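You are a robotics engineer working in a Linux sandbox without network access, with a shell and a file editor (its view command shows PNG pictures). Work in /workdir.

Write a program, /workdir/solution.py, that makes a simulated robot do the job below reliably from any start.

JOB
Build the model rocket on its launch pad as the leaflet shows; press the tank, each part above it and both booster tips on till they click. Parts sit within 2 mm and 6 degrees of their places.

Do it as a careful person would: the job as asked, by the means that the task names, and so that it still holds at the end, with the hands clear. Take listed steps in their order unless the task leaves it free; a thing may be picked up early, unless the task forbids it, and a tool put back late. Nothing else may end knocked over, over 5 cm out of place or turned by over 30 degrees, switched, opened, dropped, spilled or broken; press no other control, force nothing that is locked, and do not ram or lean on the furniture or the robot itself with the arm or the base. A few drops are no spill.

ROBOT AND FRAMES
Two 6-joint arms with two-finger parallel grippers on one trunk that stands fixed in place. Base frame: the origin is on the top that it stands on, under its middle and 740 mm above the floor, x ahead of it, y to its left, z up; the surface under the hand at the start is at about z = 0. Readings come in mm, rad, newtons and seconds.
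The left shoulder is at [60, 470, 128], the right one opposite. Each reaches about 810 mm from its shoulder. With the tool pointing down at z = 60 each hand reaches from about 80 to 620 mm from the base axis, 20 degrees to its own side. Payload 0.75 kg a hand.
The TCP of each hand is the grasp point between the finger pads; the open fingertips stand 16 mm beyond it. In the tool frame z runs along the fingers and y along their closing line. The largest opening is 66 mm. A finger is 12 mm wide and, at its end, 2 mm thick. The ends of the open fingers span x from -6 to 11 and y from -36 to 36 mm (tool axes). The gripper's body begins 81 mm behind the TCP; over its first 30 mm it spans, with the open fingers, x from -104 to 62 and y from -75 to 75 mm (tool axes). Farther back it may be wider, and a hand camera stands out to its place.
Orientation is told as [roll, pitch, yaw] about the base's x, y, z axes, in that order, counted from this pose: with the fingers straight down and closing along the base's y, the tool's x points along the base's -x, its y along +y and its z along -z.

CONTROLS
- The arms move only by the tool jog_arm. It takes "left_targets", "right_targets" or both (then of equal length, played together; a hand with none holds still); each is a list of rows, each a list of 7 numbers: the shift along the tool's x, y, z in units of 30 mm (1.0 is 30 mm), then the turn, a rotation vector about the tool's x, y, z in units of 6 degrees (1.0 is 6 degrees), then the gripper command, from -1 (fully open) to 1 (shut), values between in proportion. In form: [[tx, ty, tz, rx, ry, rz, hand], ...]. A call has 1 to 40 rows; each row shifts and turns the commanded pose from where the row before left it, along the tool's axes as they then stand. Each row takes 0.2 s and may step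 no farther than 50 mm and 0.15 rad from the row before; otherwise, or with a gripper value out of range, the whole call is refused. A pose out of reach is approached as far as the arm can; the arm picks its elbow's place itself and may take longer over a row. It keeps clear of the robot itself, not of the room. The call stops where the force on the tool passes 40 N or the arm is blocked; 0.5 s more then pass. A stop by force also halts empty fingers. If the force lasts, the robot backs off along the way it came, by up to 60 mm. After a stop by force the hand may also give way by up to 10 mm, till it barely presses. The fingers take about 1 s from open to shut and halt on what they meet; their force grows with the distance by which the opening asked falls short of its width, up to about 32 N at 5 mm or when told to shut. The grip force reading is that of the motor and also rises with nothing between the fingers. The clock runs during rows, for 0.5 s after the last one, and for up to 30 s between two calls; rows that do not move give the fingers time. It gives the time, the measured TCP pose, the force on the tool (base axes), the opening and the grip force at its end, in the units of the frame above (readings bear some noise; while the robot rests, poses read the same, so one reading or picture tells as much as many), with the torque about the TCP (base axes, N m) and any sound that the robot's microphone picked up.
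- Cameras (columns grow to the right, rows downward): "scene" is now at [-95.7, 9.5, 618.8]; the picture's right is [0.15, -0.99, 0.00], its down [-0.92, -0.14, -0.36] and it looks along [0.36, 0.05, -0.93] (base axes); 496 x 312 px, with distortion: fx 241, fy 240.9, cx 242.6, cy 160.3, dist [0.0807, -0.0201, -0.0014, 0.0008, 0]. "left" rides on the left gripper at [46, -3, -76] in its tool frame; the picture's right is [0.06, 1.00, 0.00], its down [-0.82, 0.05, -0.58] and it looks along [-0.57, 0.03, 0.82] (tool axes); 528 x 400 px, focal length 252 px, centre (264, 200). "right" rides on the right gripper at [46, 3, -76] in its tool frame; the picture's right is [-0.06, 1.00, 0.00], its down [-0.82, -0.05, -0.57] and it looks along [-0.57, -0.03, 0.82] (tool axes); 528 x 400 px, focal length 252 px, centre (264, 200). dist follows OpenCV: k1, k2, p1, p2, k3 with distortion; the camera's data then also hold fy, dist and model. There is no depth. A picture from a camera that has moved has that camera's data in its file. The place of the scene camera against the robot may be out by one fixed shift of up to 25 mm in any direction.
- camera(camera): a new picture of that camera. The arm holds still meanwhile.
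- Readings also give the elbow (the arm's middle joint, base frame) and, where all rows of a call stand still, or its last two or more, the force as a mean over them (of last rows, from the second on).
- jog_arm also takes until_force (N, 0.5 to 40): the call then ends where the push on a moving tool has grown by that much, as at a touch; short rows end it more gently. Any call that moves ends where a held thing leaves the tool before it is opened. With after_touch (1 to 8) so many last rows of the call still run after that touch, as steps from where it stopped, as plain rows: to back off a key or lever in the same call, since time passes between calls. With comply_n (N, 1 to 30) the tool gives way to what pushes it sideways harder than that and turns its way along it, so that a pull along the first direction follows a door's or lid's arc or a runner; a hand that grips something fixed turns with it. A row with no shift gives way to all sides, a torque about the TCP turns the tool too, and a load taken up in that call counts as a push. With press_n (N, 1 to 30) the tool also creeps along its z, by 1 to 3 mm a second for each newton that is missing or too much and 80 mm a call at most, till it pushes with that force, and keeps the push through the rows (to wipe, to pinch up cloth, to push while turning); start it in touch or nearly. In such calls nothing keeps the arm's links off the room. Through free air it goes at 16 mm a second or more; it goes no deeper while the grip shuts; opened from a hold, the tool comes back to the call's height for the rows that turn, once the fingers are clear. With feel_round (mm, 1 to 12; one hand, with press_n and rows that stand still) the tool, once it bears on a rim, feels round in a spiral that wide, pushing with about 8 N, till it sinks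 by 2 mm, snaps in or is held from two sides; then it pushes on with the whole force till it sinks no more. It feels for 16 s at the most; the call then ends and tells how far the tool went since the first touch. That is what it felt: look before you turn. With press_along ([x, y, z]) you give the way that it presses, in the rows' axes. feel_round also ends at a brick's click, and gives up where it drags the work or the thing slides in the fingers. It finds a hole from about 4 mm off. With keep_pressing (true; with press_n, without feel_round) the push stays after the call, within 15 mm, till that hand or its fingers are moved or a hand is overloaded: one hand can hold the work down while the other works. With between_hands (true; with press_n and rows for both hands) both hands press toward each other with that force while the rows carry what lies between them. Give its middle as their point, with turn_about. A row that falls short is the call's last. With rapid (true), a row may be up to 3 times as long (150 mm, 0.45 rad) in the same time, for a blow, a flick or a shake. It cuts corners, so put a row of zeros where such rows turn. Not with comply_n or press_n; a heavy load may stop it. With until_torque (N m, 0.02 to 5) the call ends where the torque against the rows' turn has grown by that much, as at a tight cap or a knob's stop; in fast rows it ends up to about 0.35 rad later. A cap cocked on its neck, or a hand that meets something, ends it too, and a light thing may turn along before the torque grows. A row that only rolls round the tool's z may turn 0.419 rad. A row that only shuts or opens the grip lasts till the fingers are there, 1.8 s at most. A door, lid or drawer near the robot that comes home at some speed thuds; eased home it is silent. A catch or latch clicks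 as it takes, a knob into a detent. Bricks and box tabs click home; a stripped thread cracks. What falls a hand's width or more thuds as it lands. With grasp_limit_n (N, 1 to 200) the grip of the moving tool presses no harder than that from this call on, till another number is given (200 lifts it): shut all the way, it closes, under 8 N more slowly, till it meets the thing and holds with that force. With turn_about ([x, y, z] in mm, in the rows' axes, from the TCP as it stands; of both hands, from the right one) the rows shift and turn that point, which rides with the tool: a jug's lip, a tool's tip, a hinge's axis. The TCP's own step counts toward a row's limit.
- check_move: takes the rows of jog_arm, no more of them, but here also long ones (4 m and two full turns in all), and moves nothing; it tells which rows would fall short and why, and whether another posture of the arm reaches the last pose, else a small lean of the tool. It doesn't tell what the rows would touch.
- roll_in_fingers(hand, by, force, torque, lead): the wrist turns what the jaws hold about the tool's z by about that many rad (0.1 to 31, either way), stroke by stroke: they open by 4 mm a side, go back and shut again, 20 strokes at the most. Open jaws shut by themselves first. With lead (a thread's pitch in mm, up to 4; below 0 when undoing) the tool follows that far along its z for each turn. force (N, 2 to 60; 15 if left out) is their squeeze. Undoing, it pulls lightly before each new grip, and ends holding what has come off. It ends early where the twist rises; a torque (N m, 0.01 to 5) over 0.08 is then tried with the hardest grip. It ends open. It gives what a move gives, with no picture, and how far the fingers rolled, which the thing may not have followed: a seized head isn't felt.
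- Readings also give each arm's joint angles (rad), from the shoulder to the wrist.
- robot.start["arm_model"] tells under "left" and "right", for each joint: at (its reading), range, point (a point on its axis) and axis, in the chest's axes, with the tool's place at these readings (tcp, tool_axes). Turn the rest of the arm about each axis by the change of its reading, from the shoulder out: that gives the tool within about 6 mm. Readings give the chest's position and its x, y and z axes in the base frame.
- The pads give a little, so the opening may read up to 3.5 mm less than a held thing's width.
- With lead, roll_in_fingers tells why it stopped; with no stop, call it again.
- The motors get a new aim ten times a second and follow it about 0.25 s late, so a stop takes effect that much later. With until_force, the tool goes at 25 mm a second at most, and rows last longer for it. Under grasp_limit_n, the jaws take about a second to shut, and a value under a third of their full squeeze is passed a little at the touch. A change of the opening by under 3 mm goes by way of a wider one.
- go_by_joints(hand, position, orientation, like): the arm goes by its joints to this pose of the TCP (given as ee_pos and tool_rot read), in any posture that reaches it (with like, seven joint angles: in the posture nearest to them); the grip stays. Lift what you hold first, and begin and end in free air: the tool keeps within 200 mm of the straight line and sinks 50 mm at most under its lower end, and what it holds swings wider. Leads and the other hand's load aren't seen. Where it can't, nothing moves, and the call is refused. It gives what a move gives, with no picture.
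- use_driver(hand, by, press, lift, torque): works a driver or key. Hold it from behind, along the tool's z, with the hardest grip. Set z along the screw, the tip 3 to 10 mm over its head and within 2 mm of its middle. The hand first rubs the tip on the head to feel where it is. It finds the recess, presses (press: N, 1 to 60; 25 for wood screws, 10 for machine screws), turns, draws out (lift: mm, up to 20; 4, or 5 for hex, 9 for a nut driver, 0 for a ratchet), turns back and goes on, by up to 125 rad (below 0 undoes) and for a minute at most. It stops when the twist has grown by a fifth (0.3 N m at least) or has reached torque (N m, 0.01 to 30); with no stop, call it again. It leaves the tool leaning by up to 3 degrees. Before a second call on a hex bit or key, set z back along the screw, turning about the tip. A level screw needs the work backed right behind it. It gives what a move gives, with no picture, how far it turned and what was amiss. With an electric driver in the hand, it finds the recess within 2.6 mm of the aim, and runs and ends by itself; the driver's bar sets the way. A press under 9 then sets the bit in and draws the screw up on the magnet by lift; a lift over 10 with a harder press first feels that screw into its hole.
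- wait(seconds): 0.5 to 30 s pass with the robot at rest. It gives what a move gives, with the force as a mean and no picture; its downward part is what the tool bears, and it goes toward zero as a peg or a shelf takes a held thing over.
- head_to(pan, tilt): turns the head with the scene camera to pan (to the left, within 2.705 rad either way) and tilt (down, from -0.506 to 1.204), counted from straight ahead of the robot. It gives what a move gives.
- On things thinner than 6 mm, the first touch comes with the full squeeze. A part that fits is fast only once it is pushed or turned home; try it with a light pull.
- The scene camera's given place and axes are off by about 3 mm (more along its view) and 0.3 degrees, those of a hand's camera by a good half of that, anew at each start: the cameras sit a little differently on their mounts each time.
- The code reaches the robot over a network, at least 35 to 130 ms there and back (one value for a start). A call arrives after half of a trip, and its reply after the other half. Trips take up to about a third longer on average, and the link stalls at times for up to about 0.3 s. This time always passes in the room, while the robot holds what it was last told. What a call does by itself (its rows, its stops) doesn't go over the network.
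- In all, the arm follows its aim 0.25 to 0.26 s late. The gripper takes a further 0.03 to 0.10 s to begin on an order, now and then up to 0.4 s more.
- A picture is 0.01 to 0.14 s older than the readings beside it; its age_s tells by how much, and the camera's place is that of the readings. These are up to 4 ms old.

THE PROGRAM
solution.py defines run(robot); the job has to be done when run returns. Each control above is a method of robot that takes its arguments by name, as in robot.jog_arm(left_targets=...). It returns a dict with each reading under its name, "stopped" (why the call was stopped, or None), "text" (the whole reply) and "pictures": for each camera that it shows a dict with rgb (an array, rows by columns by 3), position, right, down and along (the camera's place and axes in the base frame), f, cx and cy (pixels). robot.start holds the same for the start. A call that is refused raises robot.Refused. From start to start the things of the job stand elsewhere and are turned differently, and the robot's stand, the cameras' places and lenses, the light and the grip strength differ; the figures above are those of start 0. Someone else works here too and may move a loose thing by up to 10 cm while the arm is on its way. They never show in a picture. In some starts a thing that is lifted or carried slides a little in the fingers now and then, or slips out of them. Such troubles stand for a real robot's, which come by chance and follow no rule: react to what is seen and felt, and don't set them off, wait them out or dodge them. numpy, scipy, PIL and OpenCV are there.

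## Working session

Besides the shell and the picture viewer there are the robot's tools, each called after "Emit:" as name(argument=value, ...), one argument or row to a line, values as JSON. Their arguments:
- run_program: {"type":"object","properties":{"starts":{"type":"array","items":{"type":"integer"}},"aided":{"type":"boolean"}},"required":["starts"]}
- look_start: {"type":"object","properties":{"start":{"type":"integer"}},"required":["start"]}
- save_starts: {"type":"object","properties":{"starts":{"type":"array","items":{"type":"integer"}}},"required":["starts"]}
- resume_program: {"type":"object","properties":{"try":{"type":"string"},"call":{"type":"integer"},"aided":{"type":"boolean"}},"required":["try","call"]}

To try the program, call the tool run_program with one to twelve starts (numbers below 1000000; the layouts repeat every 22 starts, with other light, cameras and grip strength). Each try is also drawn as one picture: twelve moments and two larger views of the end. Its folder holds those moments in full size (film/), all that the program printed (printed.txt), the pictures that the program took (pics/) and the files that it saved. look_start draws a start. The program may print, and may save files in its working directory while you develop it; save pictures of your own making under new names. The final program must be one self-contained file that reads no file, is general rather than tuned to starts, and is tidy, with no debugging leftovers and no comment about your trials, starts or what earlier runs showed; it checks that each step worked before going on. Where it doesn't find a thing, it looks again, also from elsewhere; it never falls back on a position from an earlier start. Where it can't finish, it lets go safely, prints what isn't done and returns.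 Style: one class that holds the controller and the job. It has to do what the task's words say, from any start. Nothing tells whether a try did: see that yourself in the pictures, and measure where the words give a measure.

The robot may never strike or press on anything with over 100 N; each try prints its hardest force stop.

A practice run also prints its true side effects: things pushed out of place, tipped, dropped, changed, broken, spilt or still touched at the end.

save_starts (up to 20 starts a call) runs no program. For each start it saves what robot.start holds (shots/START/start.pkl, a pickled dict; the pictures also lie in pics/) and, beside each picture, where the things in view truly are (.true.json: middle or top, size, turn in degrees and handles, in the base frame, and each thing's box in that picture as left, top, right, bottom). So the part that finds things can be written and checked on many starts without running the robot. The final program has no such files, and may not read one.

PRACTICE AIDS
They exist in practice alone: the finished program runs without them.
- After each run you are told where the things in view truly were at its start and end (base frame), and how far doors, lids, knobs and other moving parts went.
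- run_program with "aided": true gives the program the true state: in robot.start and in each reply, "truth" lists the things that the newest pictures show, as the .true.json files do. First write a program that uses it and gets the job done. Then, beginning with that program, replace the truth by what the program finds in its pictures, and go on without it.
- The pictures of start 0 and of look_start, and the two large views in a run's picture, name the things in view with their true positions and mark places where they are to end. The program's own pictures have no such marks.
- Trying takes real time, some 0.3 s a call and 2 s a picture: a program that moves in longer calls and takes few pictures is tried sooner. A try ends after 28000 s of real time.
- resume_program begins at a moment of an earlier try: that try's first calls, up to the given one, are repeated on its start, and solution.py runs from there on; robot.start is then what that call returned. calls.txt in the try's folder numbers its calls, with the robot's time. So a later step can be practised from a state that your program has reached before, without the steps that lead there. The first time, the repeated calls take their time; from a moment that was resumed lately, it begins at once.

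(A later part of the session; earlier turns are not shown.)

```bash
cd /workdir; cat src/g_class3.py src/f_tables.py; cat dev/harness.py
```

```text
    # -------------------------------------------------------------------------------- planning

    def reach_cost(self, arm, tool, rise):
        """The strain of holding the tool here and `rise` above, or infinity if out of reach."""
        joints, spare = backward(arm, tool)
        above, spare_above = backward(arm, shift(UP * rise) @ tool)
        spare = min(spare, spare_above)
        if spare < 8 or not (self.within_limits(arm, joints) and self.within_limits(arm, above)):
            return np.inf
        slant = np.arccos(np.clip(-tool[2, 2], -1, 1))
        mishaps = sum(np.abs(joints - earlier).max() < 0.22 for earlier in arm.mishaps)
        return (2 * max(1 - spare / 70, 0) ** 2 + 0.08 * joints[5] ** 2 + 3 * max(abs(joints[5]) - 2.7, 0)
                + 2.5 * slant ** 2 + 0.5 * joints[3] ** 2 + 3 * mishaps)

    def sight_cost(self, arm, tool, station):
        """The drawback of having the station's landmark beyond the upper edge of the hand's picture."""
        _, down, along = apply(inverse(shift(UP * station.rise) @ tool @ arm.camera), station.landmark)
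        return 80 * max(np.arctan2(-down, along) - 0.67, 0)

    def best_turn(self, arm, station, grasp, bound=np.inf):
        """Of the turns that a station allows, the best to hold a part in: (cost, the part's frame)."""
        frames = [station.frame @ turned for turned in turned_frames(station.turns * (bound > 0))]
        costs = [self.reach_cost(arm, each @ grasp, station.rise) for each in frames]
        if station.landmark is not None:
            costs = [cost + self.sight_cost(arm, each @ grasp, station) for cost, each in zip(costs, frames)]
        best = (np.inf, None)
        for index in np.argsort(costs):
            if costs[index] >= min(best[0], bound):
                break
            tools = [shift(UP * up) @ frames[index] @ grasp for up in (0, station.rise / 2)]
            gap = min(self.clearance(arm, joints_for(arm, tool)[0], station.opening) for tool in tools)
            cost = costs[index] + max(7 - gap, 0) ** 2 / 8 + 3 * max(2 - gap, 0)
            if cost < best[0]:
                best = (cost, frames[index])
        return best

    def table_station(self, part, frame):
        opening = min(part.width + 20, FULL_OPENING)
        return Record(frame=frame, turns=part.symmetry, rise=40, opening=opening, landmark=None)

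    def seat_station(self, part, seat):
        frame, top = self.rocket.frame @ seat, apply(self.rocket.frame, UP * self.rocket.shape.height)
        return Record(frame=frame, turns=part.symmetry, rise=part.entry + 15, opening=part.width + 10, landmark=top)

    def best_grasp(self, part, stations, arms, bound=np.inf):
        """The arm and grasp that serve all stations best; the grasp is told for the first one."""
        best = Record(cost=np.inf)
        for lean, arm, turn in product(part.leans, arms, part.turns):
            grasp, cost, frames = grasp_frame(part, turn, lean), part.turns[turn] + part.leans[lean], []
            for station in stations:
                strain, frame = self.best_turn(arm, station, grasp, bound - cost)
                cost, frames = cost + strain, frames + [frame]
                if cost >= bound:
                    break
            else:
                best, bound = Record(cost=cost, arm=arm, grasp=inverse(stations[0].frame) @ frames[0] @ grasp), cost
        return best

    def plan_for(self, thing, seat, arms):
        """The best way to take a part to a seat: in one go, or else by way of a new grip."""
        standing, fallen, thing.part = PARTS[thing.kind], is_fallen(thing.frame), handling(thing)
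        source, goal = self.table_station(thing.part, thing.frame), self.seat_station(standing, seat)
        plan, regrip = Record(cost=np.inf) if fallen else self.best_grasp(standing, [source, goal], arms), False
        if plan.cost > REGRIP_COST:
            first = self.best_grasp(thing.part, [source], arms)
            first.cost += REGRIP_COST + self.best_grasp(standing, [goal], self.arms).cost
            if first.cost < plan.cost:
                plan, regrip = first, True
        plan.thing, plan.seat, plan.regrip = thing, seat, regrip
        return plan

    def plan(self, kind):
        """The next part of a kind with its seat, chosen so that the others can follow."""
        things = [thing for thing in self.things if thing.kind == kind]
        seats = [seat for seat in PARTS[kind].seats if not any(np.allclose(seat, each.seat) for each in self.mounted)]
        plans = [[self.plan_for(thing, seat, self.arms) for seat in seats] for thing in things]
        rows, columns = linear_sum_assignment([[min(plan.cost, 1e3) for plan in row] for row in plans])
        return min((plans[row][column] for row, column in zip(rows, columns)),
                   key=lambda plan: (plan.thing.seat is None, plan.cost))

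    def free_spot(self, arm):
        """The tool frame that puts the held part on a clear spot, turned to suit the next grip."""
        thing, standing, best = arm.held, PARTS[arm.held.kind], (np.inf, None)
        rest = landing(thing.part, thing.shape, arm.grip)
        wanted = self.best_grasp(standing, [self.seat_station(standing, thing.seat)], self.arms)
        for spot, turned in product(FREE_SPOTS, turned_frames(ROUND)):
            frame, cost = spot @ turned @ rest, length((spot - self.rocket.frame)[:2, 3]) / 150
            station = Record(frame=frame, turns=1, rise=40, opening=thing.part.width + 12, landmark=None)
            cost += self.best_turn(arm, station, inverse(arm.grip), best[0] - cost)[0]
            if cost < best[0]:
                balls = np.pad(apply(frame, thing.shape.corners), ((0, 0), (0, 1)))
                room = min(shape_distance(each.shape, each.frame, balls) for each in self.things if each is not thing)
                cost += max(35 - room, 0) ** 2 / 50
            if cost < best[0] and is_fallen(rest):
                cost += self.best_grasp(thing.part, [self.table_station(thing.part, frame)], [arm], best[0] - cost).cost
            elif cost < best[0] and wanted.cost < np.inf:
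                station = self.table_station(standing, spot @ turned @ resting(thing.shape, np.eye(3)))
                cost += self.best_turn(wanted.arm, station, wanted.grasp, best[0] - cost)[0]
            if cost < best[0]:
                best = (cost, frame @ inverse(arm.grip))
        if best[1] is None:
            raise RuntimeError(f"there is no place to put the {thing.kind} down")
        return best[1]
# --------------------------------------------------------------------------------- clearance

PINCH = np.array([5.0, 0.0, 8.0])        # where the pads hold a part, in the tool frame
BODY_BALLS = np.array([(0, 54, -93, 24), (0, -54, -93, 24), (0, 25, -96, 28), (0, -25, -96, 28), (46, 8, -82, 18),
                       (46, -8, -82, 18), (-50, 0, -109, 16), (-88, 0, -114, 20), (0, 0, -110, 42),
                       (0, 0, -141, 37), (0, 0, -170, 35), (0, 0, -200, 35)], float)
FOREARM_RADIUS = 35


def hand_balls(opening):
    """The gripper as balls (x, y, z, radius) in the tool frame."""
    points = []
    for side in (1, -1):
        end, middle, *root = finger_corners(opening, side)
        points += [*np.linspace(end + 1.5 * UP, middle, 8), *np.linspace(*root, 3)]
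    points = np.array(points)
    points = np.vstack([*points, *(points[:, :2] + points[:, 2:]) / 2])
    return np.vstack([np.c_[points, np.zeros(len(points))], BODY_BALLS])


def table_distance(balls):
    """The least height of some balls; bare points, as the fingertips, may go down to the table."""
    return (balls[:, 2] - balls[:, 3] + 8 * (balls[:, 3] == 0)).min()


def placed(frame, balls):
    return np.c_[apply(frame, balls[:, :3]), balls[:, 3]]


def beyond(*excesses):
    """The distance of points from a solid, given how far they lie outside each of its bounds."""
    return np.linalg.norm(np.maximum(excesses, 0), axis=0) + np.minimum(np.max(excesses, 0), 0)


def robot_distance(balls, shoulders):
    """The least distance of some balls from the camera's mast and head and the bases of the arms."""
    x, y, z, radii = balls.T
    distances = [np.hypot(0.93 * (x - 13 + 0.35 * np.maximum(z - 70, 0)), y) - 20,
                 beyond(np.hypot(x, y) - 55, z - 56), np.linalg.norm([x + 120, y, z - 631], axis=0) - 74]
    for shoulder in shoulders:
        ahead, aside = x - shoulder[0], y - shoulder[1]
        for radius, top in ((114, 89), (59, 136), (45, 175)):
            distances.append(beyond(np.hypot(ahead, aside) - radius, z - top))
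        distances.append(beyond(np.abs(ahead + 123) - 72, np.abs(aside) - 66, z - 98))
    return (np.min(distances, 0) - radii).min()


def shape_distance(shape, frame, balls):
    """The least distance between a shape and some balls; far ones count as 50 mm."""
    local = apply(inverse(frame), balls[:, :3])
    near = np.linalg.norm(local - shape.middle, axis=1) - balls[:, 3] < shape.radius + 50
    if not near.any():
        return 50.0
    return min(((local[near] @ solid[:, :3].T + solid[:, 3]).max(1) - balls[near, 3]).min() for solid in shape.solids)


# ----------------------------------------------------------------------------------- the job

def describe(width, hold, turns, symmetry, base, seats, entry, clicks):
    """How a part is gripped and where it goes.

    width: across the fingers; hold: the point to pinch; turns: the hand's turns about the part
    (degrees) with their costs; symmetry: in how many turns it looks the same; base: what it goes
    on; seats: its frames on the pad; entry: how far above its seat it first meets the base;
    clicks: whether it is pressed on.
    """
    return Record(width=width, hold=hold, turns=turns, symmetry=symmetry, base=base, seats=seats, entry=entry,
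                  clicks=clicks, leans=dict.fromkeys((0, 10, -10, 20, -20, 30, -30, 40, 50, 60), 0), pinch=PINCH,
                  landings=[0])


def describe_fallen(kind, tilts, steady, hinge=(1, 0, 0), **changes):
    """How a part that has fallen over may lie, and how it is then gripped to stand it up.

    tilts: its rests, as turns about the hinge; steady: from what tilt it drops back onto its
    foot (degrees). Failing that, it is first laid down in a handier way.
    """
    part = Record(**vars(PARTS[kind]) | dict(turns={0: 0}, symmetry=1 if kind == "fin" else ROUND) | changes)
    part.kind, part.leans, part.landings = kind, {}, [*range(0, steady + 1, 5), 90]
    part.rests = [resting(SHAPES[kind], rot(np.multiply(hinge, tilt * DEG))) for tilt in tilts]
    for lean, side in product((*range(35, 65, 5), *range(70, 141, 10)), (1, -1)):
        rest = landing(part, SHAPES[kind], inverse(grasp_frame(part, min(part.turns), side * (lean + 1))))
        part.leans[side * lean] = max(lean - 40, 0) / 8 + 4 * is_fallen(rest)
    return part


def grasp_frame(part, turn, lean):
    """The tool in the part's frame; a positive lean brings the camera's side down."""
    turned = rot(UP * turn * DEG) @ rot((0, -lean * DEG, 0)) @ TOOL_DOWN
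    return pose(turned, part.hold) @ shift(-np.array(part.pinch))


def is_fallen(frame):
    return frame[2, 2] < 0.5


def resting(shape, turn):
    """The frame of a shape that is turned like this and set on the table, its middle over the origin."""
    return pose(turn, (*-turn[:2] @ shape.middle, -(shape.corners @ turn[2]).min()))


def landing(part, shape, grip):
    """How a held part is to meet the table: as near to upright as leaves room for the hand."""
    hinge = -grip[1, :3] * np.sign(grip[0, 2])
    for tilt in part.landings:
        rest = resting(shape, rot(hinge * tilt * DEG))
        tool = rest @ inverse(grip)
        if tool[2, 2] < -0.55 and table_distance(placed(tool, hand_balls(part.width + 12))) > 6:
            break
    return rest


ROUND = 24
PARTS = {
    "tail": describe(52, (0, 0, 38), {0: 0, 90: 0, 20: 1, 70: 1, 110: 1, 160: 1}, 2, "pad", [upright(z=16)], 19, False),
    "fin": describe(5, (24, 0, 30), {0: 0, 180: 3}, 1, "tail",
                    [upright(yaw=yaw * DEG) @ shift((16.95, 0, 22)) for yaw in (45, 135, 225, 315)], 54, False),
    "tank": describe(52, (0, 0, 34), {90: 0, 60: 2, 120: 2, 30: 4, 150: 4}, 2, "tail", [upright(z=76)], 11.8, True),
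    "booster": describe(27, (0, 0, 79), {0: 0}, ROUND, "tank", [upright(x, 0, 29.8) for x in (RING, -RING)], 70, False),
    "tip": describe(27, (0, 0, 11), {0: 0}, ROUND, "booster", [upright(x, 0, 117.8) for x in (RING, -RING)], 8.3, True),
    "adapter": describe(52, (0, 0, 11.5), {0: 0}, ROUND, "tank", [upright(z=134)], 9, True),
    "upper stage": describe(38, (0, 0, 20), {0: 0}, ROUND, "adapter", [upright(z=156)], 9, True),
    "nose": describe(38, (0, 0, 12.5), {0: 0}, ROUND, "upper stage", [upright(z=196)], 9, True),
}
PARTS["fin"].leans |= {-10: 2, -20: 1.5, -30: 1.5}       # these hide the foot of its bar from the camera
FALLEN = [
    describe_fallen("tail", (90, 180), 20),
    describe_fallen("fin", (90, -90), 0, width=50, hold=(25, 0, 12), pinch=(5.5, 0, 14.5), turns={90: 0, 270: 0}),
    describe_fallen("fin", (-90,), 10, (0, 1, 0), hold=(26, 0, 24), turns={0: 0, 180: 0}),
    describe_fallen("fin", (137,), 40, (0, 1, 0), width=10, hold=(3, 0, 24), turns={0: 0, 180: 0}),
    describe_fallen("tank", (90, 180), 20, hold=(0, 0, 40)),
    describe_fallen("booster", (87,), 0),
    describe_fallen("tip", (104,), 25),
    describe_fallen("adapter", (120, 137, 180), 45, hold=(0, 0, 7)),
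    describe_fallen("upper stage", (90, 180), 20),
    describe_fallen("nose", (102,), 20),
]
ROUND_KINDS = [kind for kind, each in PARTS.items() if each.symmetry == ROUND]
SCENE_SLOTS = slice(36, 39)              # the filter holds 18 errors of each arm, then this camera's shift
TABLE_AREA = (-130, 520, -480, 480)
SCENE_ORDER = ("leaflet", "pad", "tank", "rack", "tail", "stand", "booster", "booster",
               "upper stage", "nose", "adapter", "tip", "tip")
SCENE_TURNS = {"leaflet": range(-48, 49, 4), "tank": range(0, 180, 12), "stand": range(0, 180, 12),
               "rack": range(0, 360, 8), "fin": range(0, 360, 15)}
SWEEP = [(x, y) for y in (0, 180, -180, 340, -340) for x in (290, 90)]
FREE_SPOTS = [upright(x, y) for x in range(90, 391, 50) for y in range(-270, 271, 45)]
ASIDES = [np.zeros(3)] * 2 + [rot(UP * turn * DEG) @ (1.8, 0, 0) for turn in (0, 180, 90, 270)]
CARRYING_HEIGHT = 110                    # clears the tallest loose part, wherever it has been put
REGRIP_COST = 8
ATTEMPTS = 20


def all_rests(thing):
    return [resting(thing.shape, np.eye(3))] + [rest for way in FALLEN if way.kind == thing.kind for rest in way.rests]


def handling(thing):
    """The description of a part that suits the way in which it rests."""
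    if not is_fallen(thing.frame):
        return PARTS[thing.kind]
    return max((way for way in FALLEN if way.kind == thing.kind),
               key=lambda way: max(rest[2, :3] @ thing.frame[2, :3] for rest in way.rests))


def turned_frames(count):
    return [upright(yaw=2 * np.pi * index / count) for index in range(count)]


def slack(thing, frame):
    """How far a part that has fallen may be from this rest, as a covariance about its origin."""
    lever = carried_to(-frame[:3, :3] @ thing.shape.middle)
    roll = np.r_[0, 0, 0, frame[:3, 2]] * {"tail": 0.5, "tank": 0.15}.get(thing.kind, 0)
    return (lever @ variances(0, 0, 2.5, 0.06, 0.06, 0.05) @ lever.T + np.outer(roll, roll)) * is_fallen(frame)


def middle_of(thing):
    return apply(thing.frame, thing.shape.middle)


def top_of(thing):
    return apply(thing.frame, thing.shape.corners)[:, 2].max()


def heading(tool):
    return np.arctan2(-tool[0, 1], tool[1, 1])




# ======== dev harness (not part of the final program)
import pickle as _pk, time as _time, traceback as _tb, copy as _copy, os as _os
np.set_printoptions(suppress=True, linewidth=200, precision=2)
_LOG = []; _N = [0]; _F = open("trace.txt", "w", buffering=1); _T = [0.0]
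def note(*a): print(f"[{_N[0]} t{_T[0]:.0f}]", *a, file=_F)
_print = print
def print(*a, **k):
    if "file" in k: return _print(*a, **k)
    note(*a)
    if not str(a[0]).startswith(" "): _print(*a)
class _Proxy:
    def __init__(s, r): s._r = r; s.start = r.start; s.Refused = r.Refused
    def __getattr__(s, name):
        def f(**k):
            try: o = getattr(s._r, name)(**k)
            except s._r.Refused as e:
                _N[0] += 1; note("REFUSED", name, str(e)[:300]); raise
            _N[0] += 1; _T[0] = o.get("time", _T[0])
            if name == "check_move":
                if "fall short" in o["text"]: note("  check_move", o["text"][:200])
                return o
            d = dict(o)
            if "pictures" in d: d["pictures"] = {c: {**p, "rgb": cv2.imencode(".png", p["rgb"])[1]} for c, p in d["pictures"].items()}
            _LOG.append(("call", _N[0], name, k, d))
            extra = [l for l in o["text"].split("\n") if any(w in l for w in ("heard", "out of reach", "stopp", "left the", "slip"))]
            if o.get("truth") and name == "camera":
                _LOG.append(("truth", _N[0], o["truth"]))
                if k["camera"] == "scene":
                    for t in o["truth"]:
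                        if t.get("tilt", 0) > 3: note("   TRUTH", t["name"], t["centre"], "tilt", t["tilt"], "yaw", t["yaw"])
            if o.get("stopped") or extra: note("!", name, o.get("stopped"), [l[:250] for l in extra])
            return o
        return f
_C = []; _is_good = is_good; _best_fit = best_fit
def best_fit(view, shape, expected, covariance):
    fit = _best_fit(view, shape, expected, covariance)
    _C.append(f"{fit.score:.2f}/{fit.matched:.0f}/{colour_share(view, shape, fit.frame):.2f}"); return fit
def _deg(T): return np.r_[T[:3, 3], rotvec(T[:3, :3]) / DEG].round(1)
class _Dev(RocketBuilder):
    def _rec(s, what, arm, view, thing, ok, **k):
        _LOG.append(("fit", _N[0], what, dict(kind=thing.kind, mounted=[(m.kind, m.frame.copy()) for m in s.mounted], frame=thing.frame.copy(), cam=s.tool(arm) @ arm.camera, tool=s.tool(arm), hand=arm.hand, width=s.width(arm), ok=ok, joints=arm.joints, errors=arm.errors, fit=s.__dict__.get("_fit"), cam0=view.frame.copy(), held=None if arm.held is None else (arm.held.kind, arm.grip.copy()), **k)))
    def absorb(s, arm, thing, fit):
        s._fit = fit; s._inn = twist_between(thing.frame, fit.frame) * [1, 1, 1, 1 / DEG, 1 / DEG, 1 / DEG]
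        RocketBuilder.absorb(s, arm, thing, fit)
    def locate(s, arm, view, thing, *a, **k):
        _C.clear(); s._inn = None; t = _time.process_time(); before = thing.frame
        ok = RocketBuilder.locate(s, arm, view, thing, *a, **k)
        note("  locate", arm.hand[0], thing.kind, ok, middle_of(thing).round(1), "tilt %.0f az %.0f yaw %.0f" % (np.arccos(min(thing.frame[2, 2], 1)) / DEG, np.arctan2(thing.frame[1, 2], thing.frame[0, 2]) / DEG * is_fallen(thing.frame), yaw_between(np.eye(4), thing.frame) / DEG), "moved %.1f" % length(thing.frame[:3, 3] - before[:3, 3]), "inn", None if s._inn is None else s._inn.round(1), *(_C[:5] if len(_C) < 6 else [c[2:4] for c in _C]), "best %.2f" % s._fit.score if ok else "", "%.1fs" % (_time.process_time() - t))
        s._rec("locate", arm, view, thing, ok); return ok
    def check_grip(s, arm, view, *a, **k):
        _C.clear(); thing = arm.held; g = arm.grip
        ok = RocketBuilder.check_grip(s, arm, view, *a, **k)
        h = PARTS[thing.kind].hold
        note("  grip", thing.kind, ok, "w", s.width(arm), "hold", (apply(arm.grip, h) - PINCH).round(1), "axis", (arm.grip[:2, 2] / DEG).round(1), "chg", (apply(arm.grip, (0, 0, 0)) - apply(g, (0, 0, 0))).round(1), (rotvec(arm.grip[:3, :3] @ g[:3, :3].T) / DEG).round(1), *_C)
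        s._rec("grip", arm, view, thing, ok); return ok
    def settle(s, arm, target, tolerance, point=PINCH):
        n = _N[0]; r = RocketBuilder.settle(s, arm, target, tolerance, point)
        note("  settle", tolerance, _N[0] - n, (apply(s.tool(arm), point) - apply(target, point)).round(1), "bias", (arm.bias * 1000).round()); return r
    def height_over(s, arm, seat):
        m = s.miss(arm, s.tool_over(arm, seat, 0), arm.grip[:3, 3])
        if s.__dict__.get("_last") != _N[0]: note("  ins", arm.held.kind, arm.push, m.round(1), (twist_between(s.tool_over(arm, seat, 0), s.tool(arm))[3:] / DEG).round(1), s.readings[f"{arm.hand}_wrist_force"])
        s._last = _N[0]; return RocketBuilder.height_over(s, arm, seat)
    def enter(s, arm, seat, aside):
        note(" enter", arm.held.kind, aside); s._seat = seat; return RocketBuilder.enter(s, arm, seat, aside)
    def click_home(s, arm, seat):
        r = RocketBuilder.click_home(s, arm, seat); note(" click", arm.held.kind, r, "%.1f" % s.height_over(arm, seat)); return r
    def slide_home(s, arm, seat):
        r = RocketBuilder.slide_home(s, arm, seat); note(" slide", arm.held.kind, r, "%.1f" % s.height_over(arm, seat)); return r
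    def inspect(s, arm, thing, seat):
        try: return RocketBuilder.inspect(s, arm, thing, seat)
        finally: note(" inspect", thing.kind, (twist_between(s.rocket.frame @ seat, thing.frame) * [1, 1, 1, 1 / DEG, 1 / DEG, 1 / DEG]).round(1))
    def seek(s, view, thing, *a):
        lost, b = thing.lost, middle_of(thing); RocketBuilder.seek(s, view, thing, *a)
        note(" seek", thing.kind, "lost" if lost else "vacated", b.round(), "->", middle_of(thing).round(), "yaw %.0f" % (yaw_between(np.eye(4), thing.frame) / DEG))
    def set_down(s, arm):
        note(" set_down", arm.held.kind); return RocketBuilder.set_down(s, arm)
    def free_spot(s, arm):
        r = landing(arm.held.part, arm.held.shape, arm.grip); note(" landing tilt %.0f lean %.0f" % (np.arccos(min(r[2, 2], 1)) / DEG, np.arctan2(-arm.grip[0, 2], -arm.grip[2, 2]) / DEG)); return RocketBuilder.free_spot(s, arm)
    def plan(s, kind, *a, **k):
        t = _time.process_time(); p = RocketBuilder.plan(s, kind, *a, **k)
        if p.cost < np.inf: note("plan", kind, p.arm.hand, "cost %.1f" % p.cost, "at", p.thing.frame[:3, 3].round(), "lean", round(np.arctan2(-p.grasp[2, 0], -p.grasp[2, 2]) / DEG), "regrip" * p.regrip, "%.1fs" % (_time.process_time() - t))
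        else: note("plan", kind, "inf")
        return p
    def _dump(s):
        st = {k: v for k, v in s.__dict__.items() if k not in ("robot", "readings", "setbacks") and not k.startswith("_")}
        if s.scene: st["scene"] = Record(image=s.scene.image.astype(np.float16))
        _pk.dump(st, open(f"state_{_N[0]}.pkl", "wb"))
    def survey(s):
        if not any(a.held for a in s.arms) and s.__dict__.get("_dumped") != _N[0]: s._dump()
        s._dumped = _N[0]; return RocketBuilder.survey(s)
    def mount(s, kind, *a, **k):
        note("==== step", len(s.mounted), kind, "cpu %.0f" % _time.process_time())
        return RocketBuilder.mount(s, kind, *a, **k)
def run(robot):
    cv2.setNumThreads(1); r = _Proxy(robot)
    if RESUME:
        b = _Dev.__new__(_Dev); b.__dict__.update(_pk.load(open(f"/workdir/runs/{RESUME[0]}/state_{RESUME[1]}.pkl", "rb"))); b.robot = r; b.setbacks = (RuntimeError, ValueError, cv2.error, r.Refused); _N[0] = RESUME[1]
        b.readings = {}
        for e in _pk.load(open(f"/workdir/runs/{RESUME[0]}/log.pkl", "rb")):
            if e[0] == "call" and e[1] <= RESUME[1]: b.readings.update(e[4])
        _LOG.append(("call", _N[0], "resume", {}, {k: v for k, v in b.readings.items() if k != "pictures"}))
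        if b.scene: b.scene.image = b.scene.image.astype(np.float32)
        for t in b.things: t.part = PARTS.get(t.kind)
        for t in b.things: t.shape = joined([(SHAPES["pad"], np.eye(4))] + [(SHAPES[m.kind], m.frame) for m in b.mounted]) if t is b.rocket and b.mounted else SHAPES[t.kind]
    else: b = _Dev(r)
    try:
        if RESUME:
            all(b.mount(k) for k in [k for k, p in PARTS.items() for _ in p.seats][len(b.mounted):]); [b.withdraw(a) for a in b.arms]
        else: b.build()
    except Exception: note(_tb.format_exc()); _print(_tb.format_exc()[-150:])
    finally:
        note("errors", *[(a.errors * np.r_[np.full(12, 1 / DEG), 1, 1, 1, np.full(3, 1 / DEG)]).round(1) for a in b.arms], "cpu %.0f" % _time.process_time())
        _pk.dump(_LOG, open("log.pkl", "wb"))
```

View /workdir/runs/023_start35/film.png

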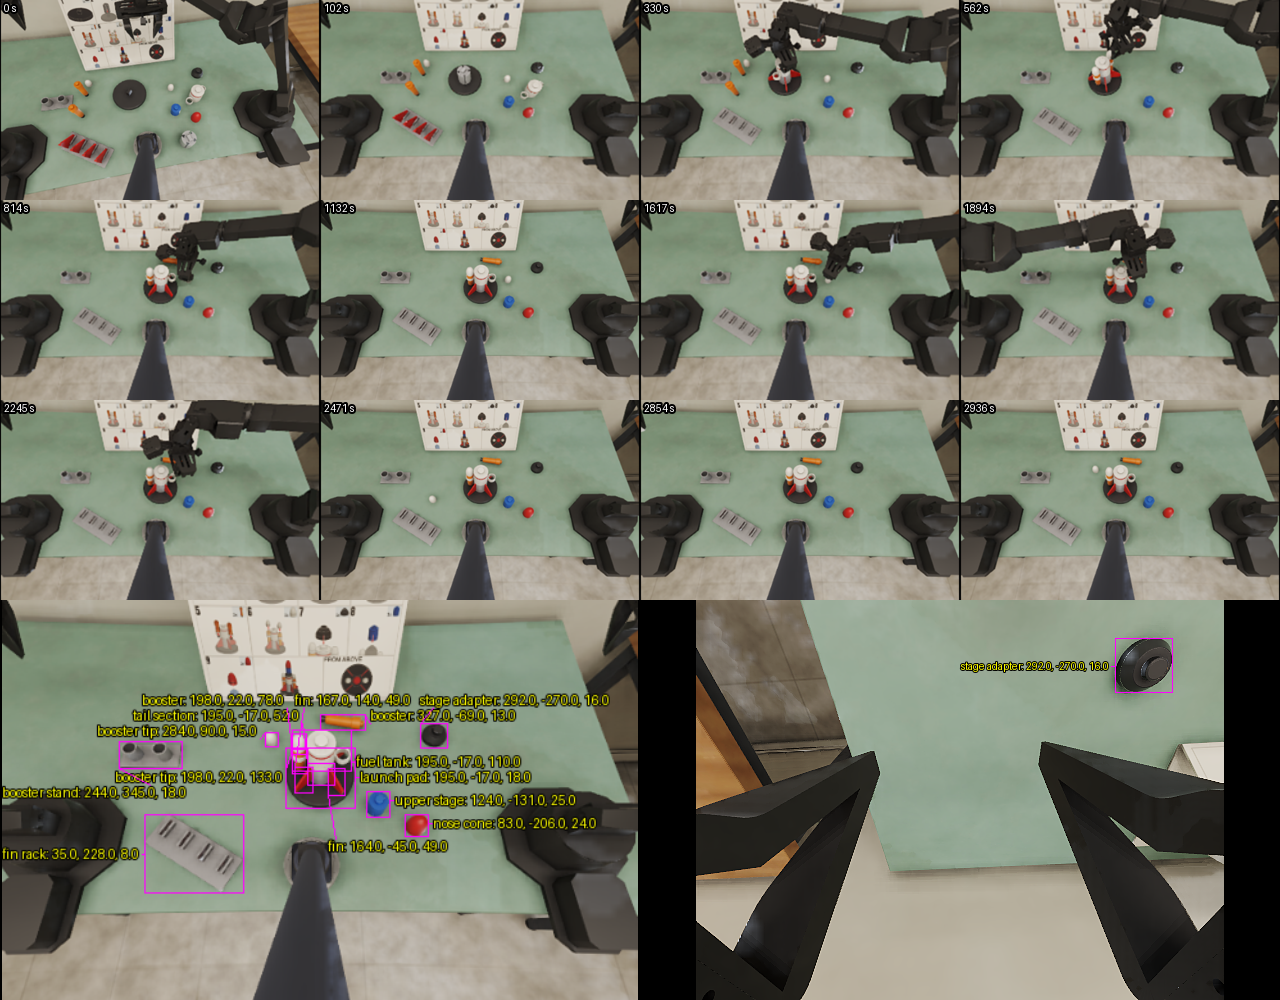

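```bash
cd /workdir; grep -n "====\|Setback\|!" runs/023_start35/trace.txt | head -60
```

```text
1:[3 t3] ==== step 0 tail cpu 1
42:[52 t75] ==== step 1 fin cpu 10
73:[102 t143] ==== step 2 fin cpu 15
99:[145 t196] ==== step 3 fin cpu 19
124:[182 t242] ==== step 4 fin cpu 22
149:[219 t291] ==== step 5 tank cpu 24
169:[250 t329] ! jog_arm None ['heard: snap']
172:[256 t336] ==== step 6 booster cpu 28
196:[292 t383] ==== step 7 booster cpu 36
221:[330 t429] ==== step 8 tip cpu 41
241:[361 t469] ! jog_arm None ['heard: snap']
244:[367 t476] ==== step 9 tip cpu 47
367:[527 t654] ! jog_arm stopped in row 5 (right hand): the force on the tool passed its limit at 49 N (the readings are from after the stop); the commanded pose is now the measured one ['stopped in row 5 (right hand): the force on the tool passed its limit at 49 N (the readings are from after the stop); the commanded pose is now the measured one']
368:[528 t655] Setback: the right arm stopped short.
485:[670 t814] Setback: the tip does not go on.
604:[816 t975] Setback: the tip does not go on.
721:[956 t1127] Setback: the tip does not go on.
839:[1106 t1294] Setback: the tip does not go on.
957:[1251 t1454] Setback: the tip does not go on.
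1076:[1400 t1619] Setback: the tip does not go on.
1193:[1548 t1792] Setback: the tip does not go on.
1312:[1696 t1958] Setback: the tip does not go on.
1429:[1840 t2128] Setback: the tip does not go on.
1545:[1977 t2283] Setback: the tip does not go on.
1667:[2128 t2449] Setback: the tip does not go on.
1671:[2138 t2464] Setback: the tip is not where it was.
1790:[2285 t2625] Setback: the tip does not go on.
1911:[2430 t2789] Setback: the tip does not go on.
1928:[2461 t2826] Setback: the launch pad is not to be seen.
1940:[2479 t2848] Setback: the launch pad is not to be seen.
1952:[2497 t2870] Setback: the launch pad is not to be seen.
1964:[2515 t2892] Setback: the launch pad is not to be seen.
1976:[2533 t2914] Setback: the launch pad is not to be seen.
```

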